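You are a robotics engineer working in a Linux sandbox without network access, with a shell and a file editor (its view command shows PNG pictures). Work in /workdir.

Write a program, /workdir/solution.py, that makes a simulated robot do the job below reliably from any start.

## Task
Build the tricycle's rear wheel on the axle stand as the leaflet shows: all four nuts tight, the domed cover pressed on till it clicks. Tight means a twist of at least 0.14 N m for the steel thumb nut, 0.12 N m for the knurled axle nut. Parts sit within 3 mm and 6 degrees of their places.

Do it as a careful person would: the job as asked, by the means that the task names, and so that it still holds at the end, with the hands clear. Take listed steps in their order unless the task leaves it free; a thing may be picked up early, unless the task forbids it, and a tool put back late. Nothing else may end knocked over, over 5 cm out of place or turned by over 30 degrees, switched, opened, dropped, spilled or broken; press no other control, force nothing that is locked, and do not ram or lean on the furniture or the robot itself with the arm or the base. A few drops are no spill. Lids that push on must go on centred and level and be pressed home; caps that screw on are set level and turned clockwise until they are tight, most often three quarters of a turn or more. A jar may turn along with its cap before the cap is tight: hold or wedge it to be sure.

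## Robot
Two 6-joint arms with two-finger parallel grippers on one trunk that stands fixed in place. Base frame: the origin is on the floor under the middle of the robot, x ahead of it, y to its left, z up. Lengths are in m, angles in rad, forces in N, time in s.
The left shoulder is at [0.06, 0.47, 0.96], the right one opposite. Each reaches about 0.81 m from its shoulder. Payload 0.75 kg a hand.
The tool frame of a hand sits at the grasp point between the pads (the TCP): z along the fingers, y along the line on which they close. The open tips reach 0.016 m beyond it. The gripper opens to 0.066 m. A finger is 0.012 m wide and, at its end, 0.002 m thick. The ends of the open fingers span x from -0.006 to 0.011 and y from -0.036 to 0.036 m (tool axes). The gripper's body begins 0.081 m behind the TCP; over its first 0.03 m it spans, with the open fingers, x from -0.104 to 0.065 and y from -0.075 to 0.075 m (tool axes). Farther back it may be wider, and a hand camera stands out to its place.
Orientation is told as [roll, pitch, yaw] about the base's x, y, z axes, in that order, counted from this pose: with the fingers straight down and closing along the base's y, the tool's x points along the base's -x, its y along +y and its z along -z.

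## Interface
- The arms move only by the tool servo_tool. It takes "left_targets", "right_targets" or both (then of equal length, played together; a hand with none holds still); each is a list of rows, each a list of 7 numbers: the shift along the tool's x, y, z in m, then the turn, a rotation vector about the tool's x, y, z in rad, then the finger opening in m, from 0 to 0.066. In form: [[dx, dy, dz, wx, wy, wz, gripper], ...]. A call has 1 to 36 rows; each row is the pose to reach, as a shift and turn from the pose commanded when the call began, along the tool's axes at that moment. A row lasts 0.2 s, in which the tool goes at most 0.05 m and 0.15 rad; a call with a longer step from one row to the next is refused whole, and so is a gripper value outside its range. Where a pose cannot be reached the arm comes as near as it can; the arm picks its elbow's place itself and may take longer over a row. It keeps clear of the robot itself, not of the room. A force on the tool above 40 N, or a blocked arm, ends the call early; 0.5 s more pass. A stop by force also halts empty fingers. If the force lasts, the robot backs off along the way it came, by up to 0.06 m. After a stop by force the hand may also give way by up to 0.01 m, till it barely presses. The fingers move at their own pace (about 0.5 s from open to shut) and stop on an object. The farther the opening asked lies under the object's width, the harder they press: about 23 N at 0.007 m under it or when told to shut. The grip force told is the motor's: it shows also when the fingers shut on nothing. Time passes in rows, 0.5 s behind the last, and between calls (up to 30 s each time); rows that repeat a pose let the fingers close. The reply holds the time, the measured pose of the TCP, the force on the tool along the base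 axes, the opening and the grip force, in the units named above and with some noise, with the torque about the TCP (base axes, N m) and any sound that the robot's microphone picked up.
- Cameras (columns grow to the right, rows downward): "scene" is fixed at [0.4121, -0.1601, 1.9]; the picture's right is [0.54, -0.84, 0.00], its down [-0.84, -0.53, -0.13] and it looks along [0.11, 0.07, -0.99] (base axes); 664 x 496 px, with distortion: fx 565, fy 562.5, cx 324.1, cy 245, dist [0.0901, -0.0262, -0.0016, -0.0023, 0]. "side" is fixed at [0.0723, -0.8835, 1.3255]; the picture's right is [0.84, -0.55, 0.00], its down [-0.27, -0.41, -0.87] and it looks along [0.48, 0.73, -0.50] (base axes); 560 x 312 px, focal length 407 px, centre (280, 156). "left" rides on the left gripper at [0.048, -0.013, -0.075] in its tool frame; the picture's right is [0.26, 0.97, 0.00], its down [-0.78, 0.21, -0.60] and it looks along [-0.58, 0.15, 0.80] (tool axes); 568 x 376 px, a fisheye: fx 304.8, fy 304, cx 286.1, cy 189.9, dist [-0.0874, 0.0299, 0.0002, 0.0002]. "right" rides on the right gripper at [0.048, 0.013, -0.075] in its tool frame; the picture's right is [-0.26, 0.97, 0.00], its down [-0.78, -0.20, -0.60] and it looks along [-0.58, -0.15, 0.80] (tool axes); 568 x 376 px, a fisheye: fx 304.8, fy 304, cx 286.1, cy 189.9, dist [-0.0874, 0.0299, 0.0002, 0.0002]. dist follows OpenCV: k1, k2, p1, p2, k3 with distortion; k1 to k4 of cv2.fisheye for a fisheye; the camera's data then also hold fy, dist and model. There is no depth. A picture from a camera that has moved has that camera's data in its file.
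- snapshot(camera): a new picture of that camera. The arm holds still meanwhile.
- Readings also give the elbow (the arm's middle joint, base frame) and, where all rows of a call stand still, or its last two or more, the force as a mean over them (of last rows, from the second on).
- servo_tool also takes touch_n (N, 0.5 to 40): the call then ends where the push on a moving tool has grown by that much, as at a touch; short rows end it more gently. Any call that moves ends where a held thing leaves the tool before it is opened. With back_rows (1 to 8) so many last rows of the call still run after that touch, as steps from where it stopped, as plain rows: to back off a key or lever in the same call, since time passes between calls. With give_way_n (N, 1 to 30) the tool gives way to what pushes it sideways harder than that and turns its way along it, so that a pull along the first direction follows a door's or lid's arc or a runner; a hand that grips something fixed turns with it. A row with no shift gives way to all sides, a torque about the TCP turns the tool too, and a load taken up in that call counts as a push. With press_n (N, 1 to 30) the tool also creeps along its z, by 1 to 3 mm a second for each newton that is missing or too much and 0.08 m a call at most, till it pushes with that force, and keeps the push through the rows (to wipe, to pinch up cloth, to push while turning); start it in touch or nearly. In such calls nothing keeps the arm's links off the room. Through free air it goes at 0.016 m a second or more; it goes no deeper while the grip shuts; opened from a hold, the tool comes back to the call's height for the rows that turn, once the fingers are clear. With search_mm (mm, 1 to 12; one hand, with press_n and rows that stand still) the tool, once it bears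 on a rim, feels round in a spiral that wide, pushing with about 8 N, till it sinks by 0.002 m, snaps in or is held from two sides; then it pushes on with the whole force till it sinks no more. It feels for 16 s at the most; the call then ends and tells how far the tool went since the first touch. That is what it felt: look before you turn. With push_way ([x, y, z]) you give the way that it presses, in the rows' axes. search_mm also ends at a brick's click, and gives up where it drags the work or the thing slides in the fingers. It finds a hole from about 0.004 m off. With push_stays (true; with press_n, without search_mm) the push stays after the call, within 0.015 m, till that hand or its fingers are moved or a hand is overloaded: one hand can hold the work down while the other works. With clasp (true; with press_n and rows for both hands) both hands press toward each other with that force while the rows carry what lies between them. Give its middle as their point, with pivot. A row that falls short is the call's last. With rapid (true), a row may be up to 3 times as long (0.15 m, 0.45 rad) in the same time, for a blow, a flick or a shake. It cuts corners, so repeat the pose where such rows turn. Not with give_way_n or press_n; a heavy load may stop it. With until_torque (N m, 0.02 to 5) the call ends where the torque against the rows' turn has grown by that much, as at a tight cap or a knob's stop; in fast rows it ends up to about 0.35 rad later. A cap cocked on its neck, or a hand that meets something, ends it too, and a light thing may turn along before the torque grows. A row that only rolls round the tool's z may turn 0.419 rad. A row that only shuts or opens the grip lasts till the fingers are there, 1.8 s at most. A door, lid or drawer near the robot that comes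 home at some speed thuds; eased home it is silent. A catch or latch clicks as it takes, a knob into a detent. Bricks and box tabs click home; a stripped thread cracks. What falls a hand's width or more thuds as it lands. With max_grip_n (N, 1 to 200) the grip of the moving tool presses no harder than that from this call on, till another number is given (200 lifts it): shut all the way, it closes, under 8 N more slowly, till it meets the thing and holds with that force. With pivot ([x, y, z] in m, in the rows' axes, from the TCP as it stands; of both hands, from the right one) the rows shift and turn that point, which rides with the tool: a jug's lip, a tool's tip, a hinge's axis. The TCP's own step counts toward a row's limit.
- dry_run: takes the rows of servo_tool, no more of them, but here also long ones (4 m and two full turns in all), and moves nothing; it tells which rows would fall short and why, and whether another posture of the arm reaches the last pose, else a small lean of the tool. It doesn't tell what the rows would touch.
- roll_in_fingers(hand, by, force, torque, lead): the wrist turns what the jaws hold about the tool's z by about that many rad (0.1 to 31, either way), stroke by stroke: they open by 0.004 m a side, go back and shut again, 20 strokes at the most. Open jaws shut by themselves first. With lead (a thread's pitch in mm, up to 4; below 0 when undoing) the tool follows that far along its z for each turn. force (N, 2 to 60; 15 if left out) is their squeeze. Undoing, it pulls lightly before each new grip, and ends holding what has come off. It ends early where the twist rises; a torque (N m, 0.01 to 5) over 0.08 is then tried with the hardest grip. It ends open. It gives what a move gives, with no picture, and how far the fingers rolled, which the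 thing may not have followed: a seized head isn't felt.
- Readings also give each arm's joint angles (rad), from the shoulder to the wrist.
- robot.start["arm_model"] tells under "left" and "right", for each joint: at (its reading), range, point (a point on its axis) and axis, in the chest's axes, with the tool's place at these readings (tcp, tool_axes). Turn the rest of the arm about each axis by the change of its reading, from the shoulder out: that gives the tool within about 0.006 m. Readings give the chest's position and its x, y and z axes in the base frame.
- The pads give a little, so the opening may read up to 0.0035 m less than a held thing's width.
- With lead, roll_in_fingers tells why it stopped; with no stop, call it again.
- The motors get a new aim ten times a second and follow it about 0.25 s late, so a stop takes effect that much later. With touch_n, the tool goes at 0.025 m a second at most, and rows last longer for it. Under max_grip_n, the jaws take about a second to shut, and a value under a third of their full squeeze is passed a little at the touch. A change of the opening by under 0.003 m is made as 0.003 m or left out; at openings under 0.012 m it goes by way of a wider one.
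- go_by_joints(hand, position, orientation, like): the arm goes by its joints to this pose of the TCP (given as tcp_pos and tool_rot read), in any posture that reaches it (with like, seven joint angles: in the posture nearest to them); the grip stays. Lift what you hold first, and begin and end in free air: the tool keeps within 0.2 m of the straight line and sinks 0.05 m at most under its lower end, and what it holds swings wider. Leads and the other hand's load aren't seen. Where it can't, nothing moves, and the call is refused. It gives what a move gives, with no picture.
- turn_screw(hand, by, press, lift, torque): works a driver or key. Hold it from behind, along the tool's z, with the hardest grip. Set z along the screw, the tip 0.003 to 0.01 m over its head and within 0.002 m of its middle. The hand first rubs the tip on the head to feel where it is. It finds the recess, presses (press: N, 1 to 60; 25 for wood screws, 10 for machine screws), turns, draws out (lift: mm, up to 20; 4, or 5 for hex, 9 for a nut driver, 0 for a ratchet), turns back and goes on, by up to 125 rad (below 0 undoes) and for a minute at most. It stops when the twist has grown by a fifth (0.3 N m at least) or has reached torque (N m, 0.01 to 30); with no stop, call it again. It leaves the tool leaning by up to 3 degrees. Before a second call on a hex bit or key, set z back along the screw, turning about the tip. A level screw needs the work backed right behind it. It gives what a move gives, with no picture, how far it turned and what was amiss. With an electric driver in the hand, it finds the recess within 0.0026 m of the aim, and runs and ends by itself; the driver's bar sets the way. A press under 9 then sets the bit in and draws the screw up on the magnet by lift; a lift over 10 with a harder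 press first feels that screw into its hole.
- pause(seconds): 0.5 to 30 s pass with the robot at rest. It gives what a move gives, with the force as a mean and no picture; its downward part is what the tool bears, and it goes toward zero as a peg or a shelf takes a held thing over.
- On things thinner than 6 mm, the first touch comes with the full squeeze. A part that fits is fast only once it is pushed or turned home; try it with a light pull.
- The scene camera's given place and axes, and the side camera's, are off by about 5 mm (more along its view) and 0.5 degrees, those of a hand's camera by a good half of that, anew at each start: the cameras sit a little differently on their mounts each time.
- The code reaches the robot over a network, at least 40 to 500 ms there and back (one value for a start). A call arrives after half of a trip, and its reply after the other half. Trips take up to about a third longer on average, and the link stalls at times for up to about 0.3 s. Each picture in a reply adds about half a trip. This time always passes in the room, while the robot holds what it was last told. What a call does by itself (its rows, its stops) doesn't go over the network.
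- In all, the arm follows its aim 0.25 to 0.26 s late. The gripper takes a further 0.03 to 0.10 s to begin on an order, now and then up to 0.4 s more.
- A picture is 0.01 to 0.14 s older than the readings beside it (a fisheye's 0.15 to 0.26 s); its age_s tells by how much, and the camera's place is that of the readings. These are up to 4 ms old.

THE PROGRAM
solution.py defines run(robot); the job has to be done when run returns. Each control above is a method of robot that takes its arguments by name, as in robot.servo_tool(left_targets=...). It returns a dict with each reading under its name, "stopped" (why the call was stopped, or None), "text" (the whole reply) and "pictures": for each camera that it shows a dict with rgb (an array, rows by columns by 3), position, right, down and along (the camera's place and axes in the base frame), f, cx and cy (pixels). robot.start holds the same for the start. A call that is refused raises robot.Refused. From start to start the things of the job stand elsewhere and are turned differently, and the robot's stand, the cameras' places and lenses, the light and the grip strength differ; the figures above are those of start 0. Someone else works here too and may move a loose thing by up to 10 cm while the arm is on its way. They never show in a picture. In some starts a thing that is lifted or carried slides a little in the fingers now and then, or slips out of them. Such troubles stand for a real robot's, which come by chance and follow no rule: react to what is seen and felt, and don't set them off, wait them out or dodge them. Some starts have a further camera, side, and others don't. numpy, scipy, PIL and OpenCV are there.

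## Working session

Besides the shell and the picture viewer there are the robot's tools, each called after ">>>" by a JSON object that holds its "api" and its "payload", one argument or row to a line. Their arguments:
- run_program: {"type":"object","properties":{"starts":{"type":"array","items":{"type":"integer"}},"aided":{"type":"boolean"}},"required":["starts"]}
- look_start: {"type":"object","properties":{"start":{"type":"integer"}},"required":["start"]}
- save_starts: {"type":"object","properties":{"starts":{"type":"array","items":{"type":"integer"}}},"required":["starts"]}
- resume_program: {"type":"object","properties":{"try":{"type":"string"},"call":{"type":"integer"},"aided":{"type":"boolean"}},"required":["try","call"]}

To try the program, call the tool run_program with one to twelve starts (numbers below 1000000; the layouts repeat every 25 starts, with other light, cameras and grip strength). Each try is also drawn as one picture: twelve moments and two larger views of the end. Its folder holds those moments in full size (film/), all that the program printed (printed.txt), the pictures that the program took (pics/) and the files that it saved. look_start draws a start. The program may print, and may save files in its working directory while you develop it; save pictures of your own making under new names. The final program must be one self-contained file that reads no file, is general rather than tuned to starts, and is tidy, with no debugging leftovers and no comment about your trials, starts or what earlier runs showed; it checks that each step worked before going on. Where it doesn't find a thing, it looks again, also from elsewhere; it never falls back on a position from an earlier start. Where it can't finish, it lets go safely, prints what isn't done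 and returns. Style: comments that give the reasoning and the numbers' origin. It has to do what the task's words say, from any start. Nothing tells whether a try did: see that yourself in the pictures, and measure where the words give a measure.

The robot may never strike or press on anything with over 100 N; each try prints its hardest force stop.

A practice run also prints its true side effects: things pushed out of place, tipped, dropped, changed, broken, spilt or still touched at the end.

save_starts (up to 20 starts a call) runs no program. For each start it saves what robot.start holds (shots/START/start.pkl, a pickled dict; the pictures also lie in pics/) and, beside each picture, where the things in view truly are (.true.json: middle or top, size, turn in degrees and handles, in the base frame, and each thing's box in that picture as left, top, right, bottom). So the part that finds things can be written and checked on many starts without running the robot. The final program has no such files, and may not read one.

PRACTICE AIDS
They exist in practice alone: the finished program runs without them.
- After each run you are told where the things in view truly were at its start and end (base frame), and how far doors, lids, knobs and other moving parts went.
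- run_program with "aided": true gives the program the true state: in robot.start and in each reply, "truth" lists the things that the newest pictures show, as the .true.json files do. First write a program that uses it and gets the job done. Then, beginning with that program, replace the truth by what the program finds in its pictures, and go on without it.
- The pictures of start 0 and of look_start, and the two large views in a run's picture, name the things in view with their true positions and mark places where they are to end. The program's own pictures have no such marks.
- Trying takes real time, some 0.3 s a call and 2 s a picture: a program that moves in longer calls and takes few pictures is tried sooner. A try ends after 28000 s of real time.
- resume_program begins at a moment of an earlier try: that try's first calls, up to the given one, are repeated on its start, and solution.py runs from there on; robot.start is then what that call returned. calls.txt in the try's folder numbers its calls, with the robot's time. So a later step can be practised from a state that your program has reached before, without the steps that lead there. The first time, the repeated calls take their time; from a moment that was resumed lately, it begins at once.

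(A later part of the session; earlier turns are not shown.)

View /workdir/tmp/m1.png

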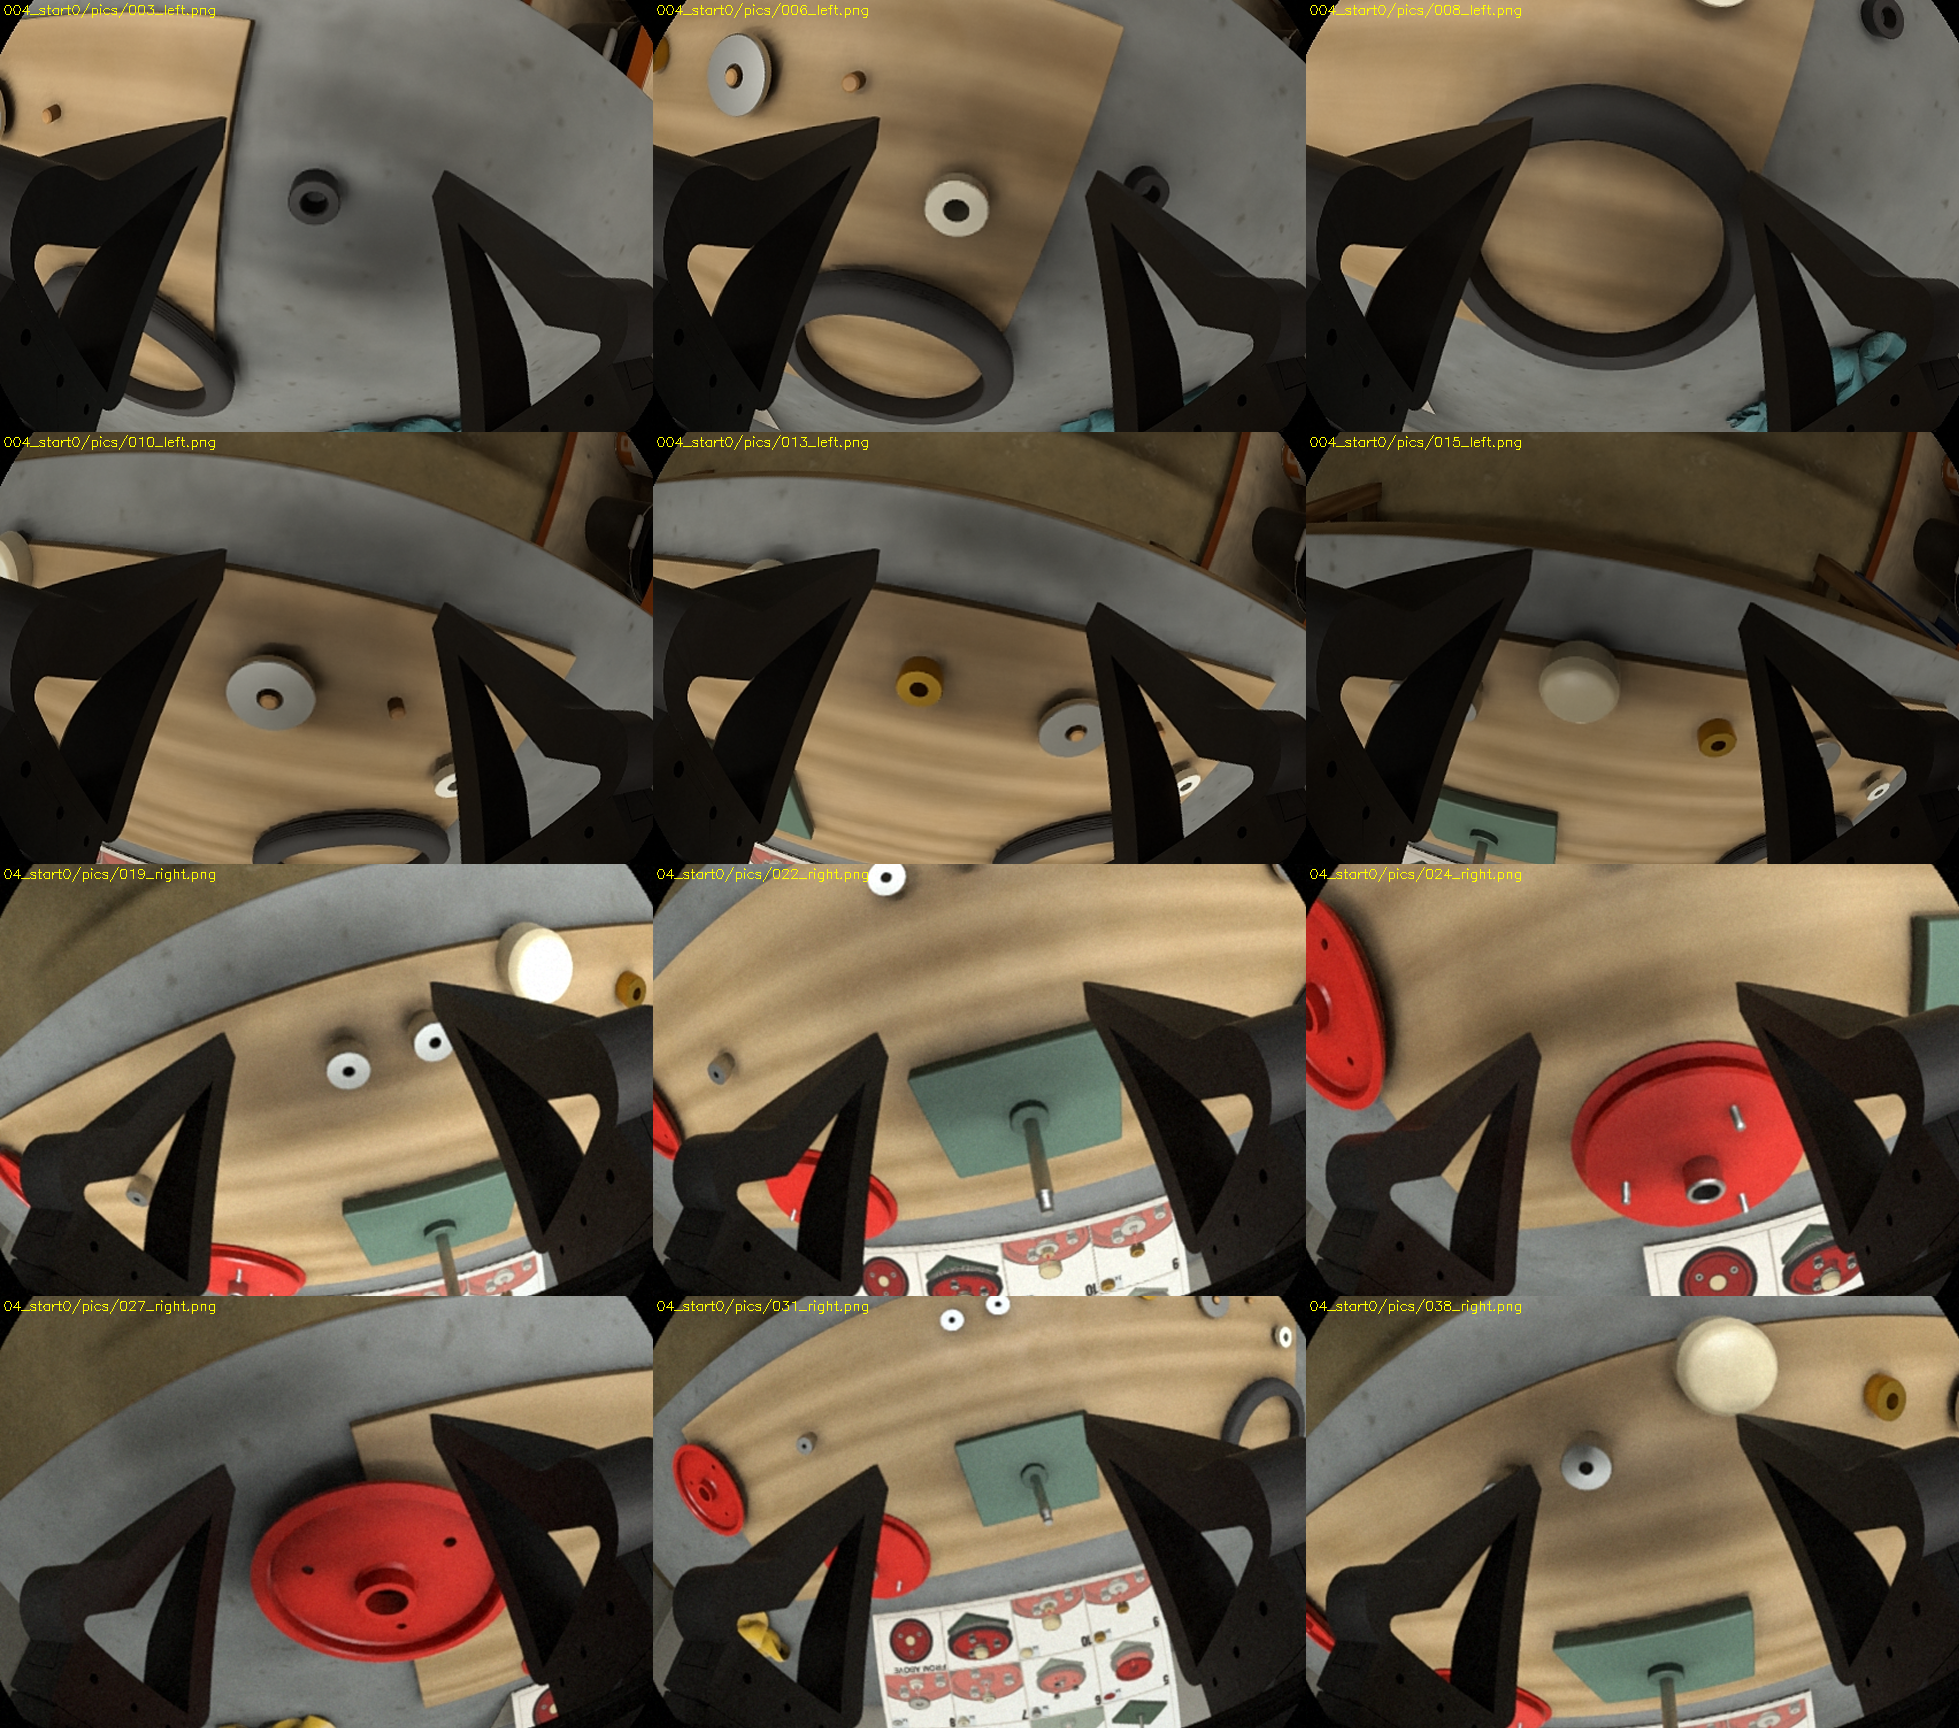

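```bash
cd /workdir; mkdir -p dev; cat > dev/kin0.py <<'E'
import numpy as np, time, pickle
from scipy.spatial.transform import Rotation as Rot
R0=np.diag([-1.,1,-1])
J6=[0,1,3,4,5,6]
def rot_of(rpy): return Rot.from_euler('xyz',rpy).as_matrix()@R0
def rpy_of(R): return Rot.from_matrix(R@R0).as_euler('xyz')
def expm(w):
    t=np.linalg.norm(w)
    K=np.array([[0,-w[2],w[1]],[w[2],0,-w[0]],[-w[1],w[0],0]])
    if t<1e-9: return np.eye(3)+K
    return np.eye(3)+np.sin(t)/t*K+(1-np.cos(t))/t**2*K@K
def logm(R): return Rot.from_matrix(R).as_rotvec()
def leanR(az,lean,roll=0): return expm([0,0,az])@expm([0,-lean,0])@R0@expm([0,0,roll])
class Kin:
    def __init__(s,start,side):
        m=start['arm_model'][side]
        s.q0=np.array(m['at'])[J6]; s.rng=np.array(m['range'])[J6]
        o=np.array([0,0,0.96])
        s.pt=np.array(m['point'])[J6]+o; ax=np.array(m['axis'])[J6]; s.ax=ax/np.linalg.norm(ax,axis=1)[:,None]
        s.tcp=np.array(m['tcp'])+o; s.Rt=Rot.from_matrix(np.array(m['tool_axes']).T).as_matrix()
    def fk(s,q,full=False):
        R=np.eye(3); t=np.zeros(3); P=[];A=[]
        for i in range(6):
            P.append(R@s.pt[i]+t); A.append(R@s.ax[i])
            E=expm(s.ax[i]*(q[i]-s.q0[i])); t=t+R@(s.pt[i]-E@s.pt[i]); R=R@E
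        p=R@s.tcp+t; R=R@s.Rt
        if full:
            P=np.array(P);A=np.array(A)
            return p,R,np.vstack([np.cross(A,p-P).T,A.T]),P,A
        return p,R
    def ik(s,p,R,q,it=40):
        q=np.array(q,float)
        for _ in range(it):
            pp,RR,J,_,_=s.fk(q,True)
            e=np.r_[p-pp,logm(R@RR.T)]
            if np.abs(e).max()<1e-6: break
            d=np.linalg.solve(J.T@J+1e-6*np.eye(6),J.T@e)
            q+=d*min(1,0.3/np.abs(d).max())
            q[2]=max(q[2],0.22)
        return q,np.abs(e).max()
class Log:
    def __init__(s,robot): s.r=robot; s.log=[]; s.start=robot.start; s.Refused=robot.Refused; s.note=None
    def __getattr__(s,n):
        def f(**kw):
            rep=getattr(s.r,n)(**kw); s.log.append(dict(call=n,kw=kw,rep=rep,note=s.note)); return rep
        return f
    def save(s): pickle.dump(dict(start=s.start,log=s.log),open('log.pkl','wb'))
class Arm:
    def __init__(s,robot,side):
        s.r=robot; s.side=side; s.k=Kin(robot.start,side); s.upd(robot.start); s.cp=s.p.copy(); s.cR=s.R.copy(); s.g=0.066; s.cq=s.q.copy()
    def upd(s,rep):
        s.rep=rep; s.p=np.array(rep[s.side+'_tcp_pos']); s.R=rot_of(rep[s.side+'_tool_rot'])
        s.q=s.k.ik(s.p,s.R,np.array(rep[s.side+'_joint angles'])[J6])[0]
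    def rows(s,poses,**kw):
        rows=[[float(x) for x in list(s.cR.T@(p-s.cp))+list(logm(s.cR.T@R))+[s.g]] for p,R in poses]
        q=s.cq
        for p,R in poses: q,e=s.k.ik(p,R,q)
        s.r.note=dict(side=s.side,cq=q,q_before=s.q.copy(),tag=getattr(s,'tag',None))
        rep=s.r.servo_tool(**{s.side+'_targets':rows},**kw)
        s.upd(rep); s.cp,s.cR=poses[-1]; s.cq=q
        if rep['stopped']: print('STOPPED',rep['stopped'])
        return rep
    def move(s,p,R,g=None,step=0.03,hold=2,**kw):
        if g is not None: s.g=g
        p=np.array(p,float)
        q,e=s.k.ik(p,R,s.cq)
        if e>1e-4 or q[2]<0.4: print('unreachable',p); return None
        d=p-s.cp; w=logm(s.cR.T@R)
        n=int(max(1,np.ceil(np.linalg.norm(d)/step),np.ceil(np.linalg.norm(w)/0.12)))
        poses=[(s.cp+d*k/n,s.cR@expm(w*k/n)) for k in range(1,n+1)]
        return s.rows(poses+[poses[-1]]*hold,**kw)
    def joints(s,q,hold=1,n=1):
        return s.rows([s.k.fk(s.cq+(q-s.cq)*(i+1)/n) for i in range(n)]+[s.k.fk(q)]*hold)
    def snap(s,cam=None):
        s.r.note=dict(side=s.side,cq=s.cq,q=s.q.copy(),tag=getattr(s,'tag',None),width=s.rep[s.side+'_gripper_width'])
        return s.r.snapshot(camera=cam or s.side)
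E
cat > dev/x2.py <<'E'
def run(robot):
    robot=Log(robot)
    try: go(robot)
    finally: robot.save()
def go(robot):
    tr={t['name']:np.array(t['centre']) for t in robot.start['truth']}
    w=tr['thick axle washer']; S=np.array([w[0]+0.15,w[1]-0.23,0.749])
    print('stand',S)
    L=Arm(robot,'left'); R=Arm(robot,'right')
    rng=np.random.default_rng(0)
    L.move([0.33,0.35,1.0],R0)
    az0=np.arctan2(S[1]+0.47,S[0]-0.06)
    R.tag='cal'
    R.move(S+[-0.1,-0.06,0.2],leanR(az0,0.4))
    k=0
    while k<24:
        az=az0+rng.uniform(-0.75,0.75); lean=rng.uniform(0.1,0.8); back=rng.uniform(0.02,0.10)
        p=S+[0,0,rng.uniform(0.125,0.17)]-back*np.array([np.cos(az),np.sin(az),0])
        if R.move(p,leanR(az,lean)) is None: continue
        R.snap(); k+=1
    # friction steps
    R.move(S+[-0.02,-0.02,0.14],leanR(az0,0.65))
    for j in range(6):
        R.tag='step%d'%j
        st=[0.003,0.003,0.006,0.012,0.012,0.012][j]
        for sg in [1]*4+[-1]*8+[1]*4:
            q=R.cq.copy(); q[j]+=sg*st; R.joints(q,hold=0)
    R.tag='pause'
    for i in range(3): R.upd(robot.pause(seconds=3))
    R.move([0.35,-0.35,1.0],R0)
    az0=np.arctan2(S[1]-0.47,S[0]-0.06); L.tag='cal'
    L.move([0.4,0.15,0.98],leanR(az0,0.4))
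    k=0
    while k<12:
        az=az0+rng.uniform(-0.6,0.6); lean=rng.uniform(0.1,0.8); back=rng.uniform(0.08,0.25)
        p=S+[0,0,rng.uniform(0.12,0.2)]-back*np.array([np.cos(az),np.sin(az),0])
        if L.move(p,leanR(az,lean)) is None: continue
        L.snap(); k+=1
E
cat dev/kin0.py dev/x2.py > solution.py
```

```text
(no output)
```

>>> {"api": "run_program", "payload": {
  "starts": [1,12,2,24],
  "aided": true
}}

```text
start 1: the program ran to its end; ended at 267 s after 176 calls; force stops 0; side effects: none; picture: runs/005_start1/film.png
truly, at the start (base frame, m): black axle collar middle [0.449, 0.217, 0.755], turned -109.0 degrees; studded wheel disc middle [0.626, -0.295, 0.765], turned -90.0 degrees; solid tyre middle [0.626, 0.098, 0.76], turned -132.0 degrees; drilled wheel disc middle [0.433, -0.424, 0.757], turned 17.0 degrees; nylon wheel bush middle [0.579, 0.248, 0.758], turned -70.0 degrees; thick axle washer middle [0.44, 0.13, 0.759], turned -90.0 degrees; steel thumb nut middle [0.438, 0.017, 0.759], turned -92.0 degrees; steel thumb nut middle [0.432, -0.042, 0.759], turned -114.0 degrees; steel thumb nut middle [0.394, -0.301, 0.759], turned -151.0 degrees; knurled axle nut middle [0.38, 0.007, 0.751], turned -94.0 degrees; domed axle cover middle [0.461, -0.131, 0.759], turned 117.0 degrees; wheel board middle [0.55, -0.1, 0.752], turned -90.0 degrees; axle stand middle [0.59, -0.1, 0.795], turned -90.0 degrees
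truly, at the end (base frame, m): black axle collar middle [0.449, 0.217, 0.755], turned -109.0 degrees; studded wheel disc middle [0.626, -0.295, 0.765], turned -90.0 degrees; solid tyre middle [0.626, 0.098, 0.76], turned -132.0 degrees; drilled wheel disc middle [0.433, -0.424, 0.757], turned 17.0 degrees; nylon wheel bush middle [0.579, 0.248, 0.758], turned -70.0 degrees; thick axle washer middle [0.44, 0.13, 0.759], turned -90.0 degrees; steel thumb nut middle [0.438, 0.017, 0.759], turned -92.0 degrees; steel thumb nut middle [0.432, -0.042, 0.759], turned -114.0 degrees; steel thumb nut middle [0.394, -0.301, 0.759], turned -151.0 degrees; knurled axle nut middle [0.38, 0.007, 0.751], turned -94.0 degrees; domed axle cover middle [0.461, -0.131, 0.759], turned 117.0 degrees; wheel board middle [0.55, -0.1, 0.752], turned -90.0 degrees; axle stand middle [0.59, -0.1, 0.795], turned -90.0 degrees
stand [ 0.59  -0.1    0.749]

start 12: the program ran to its end; ended at 186 s after 176 calls; force stops 0; side effects: none; picture: runs/005_start12/film.png
truly, at the start (base frame, m): black axle collar middle [0.377, 0.098, 0.755], turned 142.0 degrees; studded wheel disc middle [0.576, -0.395, 0.765], turned -90.0 degrees; solid tyre middle [0.509, 0.02, 0.76], turned -179.0 degrees; drilled wheel disc middle [0.381, -0.587, 0.757], turned 76.0 degrees; nylon wheel bush middle [0.495, 0.233, 0.749], turned 17.0 degrees; thick axle washer middle [0.39, 0.03, 0.759], turned -90.0 degrees; steel thumb nut middle [0.395, -0.101, 0.759], turned 38.0 degrees; steel thumb nut middle [0.377, -0.378, 0.759], turned -131.0 degrees; steel thumb nut middle [0.571, -0.506, 0.759], turned -36.0 degrees; knurled axle nut middle [0.368, -0.045, 0.755], turned 151.0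 degrees; domed axle cover middle [0.406, -0.167, 0.759], turned 177.0 degrees; wheel board middle [0.5, -0.2, 0.752], turned -90.0 degrees; axle stand middle [0.54, -0.2, 0.795], turned -90.0 degrees
truly, at the end (base frame, m): black axle collar middle [0.377, 0.098, 0.755], turned 142.0 degrees; studded wheel disc middle [0.576, -0.395, 0.765], turned -90.0 degrees; solid tyre middle [0.509, 0.02, 0.76], turned -179.0 degrees; drilled wheel disc middle [0.381, -0.587, 0.757], turned 76.0 degrees; nylon wheel bush middle [0.495, 0.233, 0.749], turned 17.0 degrees; thick axle washer middle [0.39, 0.03, 0.759], turned -90.0 degrees; steel thumb nut middle [0.395, -0.101, 0.759], turned 38.0 degrees; steel thumb nut middle [0.377, -0.378, 0.759], turned -131.0 degrees; steel thumb nut middle [0.571, -0.506, 0.759], turned -36.0 degrees; knurled axle nut middle [0.368, -0.045, 0.755], turned 151.0 degrees; domed axle cover middle [0.406, -0.167, 0.759], turned 177.0 degrees; wheel board middle [0.5, -0.2, 0.752], turned -90.0 degrees; axle stand middle [0.54, -0.2, 0.795], turned -90.0 degrees; yellow duster middle [0.718, -0.774, 0.76], its own corners [[0.776, -0.742, 0.741], [0.815, -0.82, 0.741], [0.722, -0.748, 0.787], [0.66, -0.7, 0.741]], 21% lying open
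stand [ 0.54  -0.2    0.749]
unreachable [ 0.4880714  -0.05367308  0.94348139]
unreachable [ 0.37840312 -0.06769177  0.9100207 ]
unreachable [ 0.33767221 -0.10617493  0.8743352 ]
unreachable [ 0.50940866 -0.02298297  0.91332724]
unreachable [ 0.43189227 -0.12955942  0.90203171]
unreachable [ 0.49741191 -0.12376827  0.9348165 ]
unreachable [ 0.49940017 -0.12911078  0.89820369]
unreachable [ 0.52535059 -0.07429639  0.92521217]
unreachable [ 0.33240172 -0.10814391  0.87375713]
unreachable [ 0.46488663 -0.05522074  0.94711699]
unreachable [ 0.43743161 -0.12703734  0.93804962]
unreachable [ 0.41787255 -0.13461252  0.94859339]
unreachable [ 0.44954559 -0.14865335  0.92260495]
unreachable [ 0.42658764 -0.10609233  0.94182046]
unreachable [ 0.46760555 -0.11323302  0.91108178]
unreachable [ 0.46338089 -0.02141255  0.88460859]

start 2: the program ran to its end; ended at 232 s after 176 calls; force stops 0; side effects: none; picture: runs/005_start2/film.png
truly, at the start (base frame, m): black axle collar middle [0.453, 0.256, 0.755], turned 110.0 degrees; studded wheel disc middle [0.676, -0.295, 0.765], turned -90.0 degrees; solid tyre middle [0.685, 0.209, 0.76], turned 27.0 degrees; drilled wheel disc middle [0.537, -0.505, 0.755], turned -157.0 degrees; nylon wheel bush middle [0.497, 0.247, 0.758], turned 139.0 degrees; thick axle washer middle [0.49, 0.13, 0.759], turned -90.0 degrees; steel thumb nut middle [0.509, -0.096, 0.759], turned -17.0 degrees; steel thumb nut middle [0.456, -0.053, 0.759], turned -71.0 degrees; steel thumb nut middle [0.542, -0.289, 0.759], turned 33.0 degrees; knurled axle nut middle [0.434, 0.033, 0.751], turned 21.0 degrees; domed axle cover middle [0.49, 0.005, 0.759], turned -90.0 degrees; wheel board middle [0.6, -0.1, 0.752], turned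 -90.0 degrees; axle stand middle [0.64, -0.1, 0.795], turned -90.0 degrees
truly, at the end (base frame, m): black axle collar middle [0.453, 0.256, 0.755], turned 110.0 degrees; studded wheel disc middle [0.676, -0.295, 0.765], turned -90.0 degrees; solid tyre middle [0.685, 0.209, 0.76], turned 27.0 degrees; drilled wheel disc middle [0.537, -0.505, 0.755], turned -157.0 degrees; nylon wheel bush middle [0.497, 0.247, 0.758], turned 139.0 degrees; thick axle washer middle [0.49, 0.13, 0.759], turned -90.0 degrees; steel thumb nut middle [0.509, -0.096, 0.759], turned -17.0 degrees; steel thumb nut middle [0.456, -0.053, 0.759], turned -71.0 degrees; steel thumb nut middle [0.542, -0.289, 0.759], turned 33.0 degrees; knurled axle nut middle [0.434, 0.033, 0.751], turned 21.0 degrees; domed axle cover middle [0.49, 0.005, 0.759], turned -90.0 degrees; wheel board middle [0.6, -0.1, 0.752], turned -90.0 degrees; axle stand middle [0.64, -0.1, 0.795], turned -90.0 degrees
stand [ 0.64  -0.1    0.749]
unreachable [ 0.62334191 -0.11625939  0.87474374]
unreachable [ 0.60472677 -0.16998598  0.8819045 ]
unreachable [ 0.56706732 -0.08974625  0.90312353]
unreachable [ 0.62010326 -0.1424586   0.88076258]
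unreachable [ 0.61516117 -0.11123181  0.90011496]
unreachable [ 0.57431713 -0.12513722  0.91572195]
unreachable [ 0.58966598 -0.16299733  0.89707414]
unreachable [ 0.6093021  -0.18173046  0.87700105]
unreachable [0.57948967 0.06914302 0.91332724]
unreachable [ 0.52140927 -0.04915322  0.90203171]
unreachable [ 0.58496362 -0.03220606  0.9348165 ]
unreachable [ 0.58783906 -0.03712819  0.89820369]
unreachable [0.60399956 0.02132589 0.92521217]
unreachable [ 0.41971967 -0.04512592  0.87375713]
unreachable [ 0.52643372 -0.0457181   0.93804962]
unreachable [ 0.50846447 -0.05653689  0.94859339]
unreachable [ 0.54207694 -0.06493502  0.92260495]
unreachable [ 0.51215682 -0.02694432  0.94182046]
unreachable [ 0.55379163 -0.02694123  0.91108178]
unreachable [ 0.61472121 -0.00850742  0.90060734]
unreachable [ 0.55105392 -0.07458546  0.8746261 ]

start 24: the program ran to its end; ended at 188 s after 176 calls; force stops 0; side effects: none; picture: runs/005_start24/film.png
truly, at the start (base frame, m): black axle collar middle [0.533, 0.242, 0.755], turned 112.0 degrees; studded wheel disc middle [0.626, -0.295, 0.765], turned -90.0 degrees; solid tyre middle [0.605, 0.125, 0.76], turned -90.0 degrees; drilled wheel disc middle [0.52, -0.463, 0.757], turned 0.0 degrees; nylon wheel bush middle [0.537, 0.286, 0.758], turned 24.0 degrees; thick axle washer middle [0.44, 0.13, 0.759], turned -90.0 degrees; steel thumb nut middle [0.484, -0.22, 0.759], turned -127.0 degrees; steel thumb nut middle [0.405, -0.168, 0.759], turned -77.0 degrees; steel thumb nut middle [0.401, -0.332, 0.759], turned -64.0 degrees; knurled axle nut middle [0.406, 0.074, 0.755], turned 14.0 degrees; domed axle cover middle [0.424, -0.239, 0.759], turned 40.0 degrees; wheel board middle [0.55,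 -0.1, 0.752], turned -90.0 degrees; axle stand middle [0.59, -0.1, 0.795], turned -90.0 degrees
truly, at the end (base frame, m): black axle collar middle [0.533, 0.242, 0.755], turned 112.0 degrees; studded wheel disc middle [0.626, -0.295, 0.765], turned -90.0 degrees; solid tyre middle [0.605, 0.125, 0.76], turned -90.0 degrees; drilled wheel disc middle [0.52, -0.463, 0.757], turned 0.0 degrees; nylon wheel bush middle [0.537, 0.286, 0.758], turned 24.0 degrees; thick axle washer middle [0.44, 0.13, 0.759], turned -90.0 degrees; steel thumb nut middle [0.484, -0.22, 0.759], turned -127.0 degrees; steel thumb nut middle [0.405, -0.168, 0.759], turned -77.0 degrees; steel thumb nut middle [0.401, -0.332, 0.759], turned -64.0 degrees; knurled axle nut middle [0.406, 0.074, 0.755], turned 14.0 degrees; domed axle cover middle [0.424, -0.239, 0.759], turned 40.0 degrees; wheel board middle [0.55, -0.1, 0.752], turned -90.0 degrees; axle stand middle [0.59, -0.1, 0.795], turned -90.0 degrees
stand [ 0.59  -0.1    0.749]
```

```bash
ls /workdir/runs
```

```text
003_start4
004_start0
005_start1
005_start12
005_start2
005_start24
```

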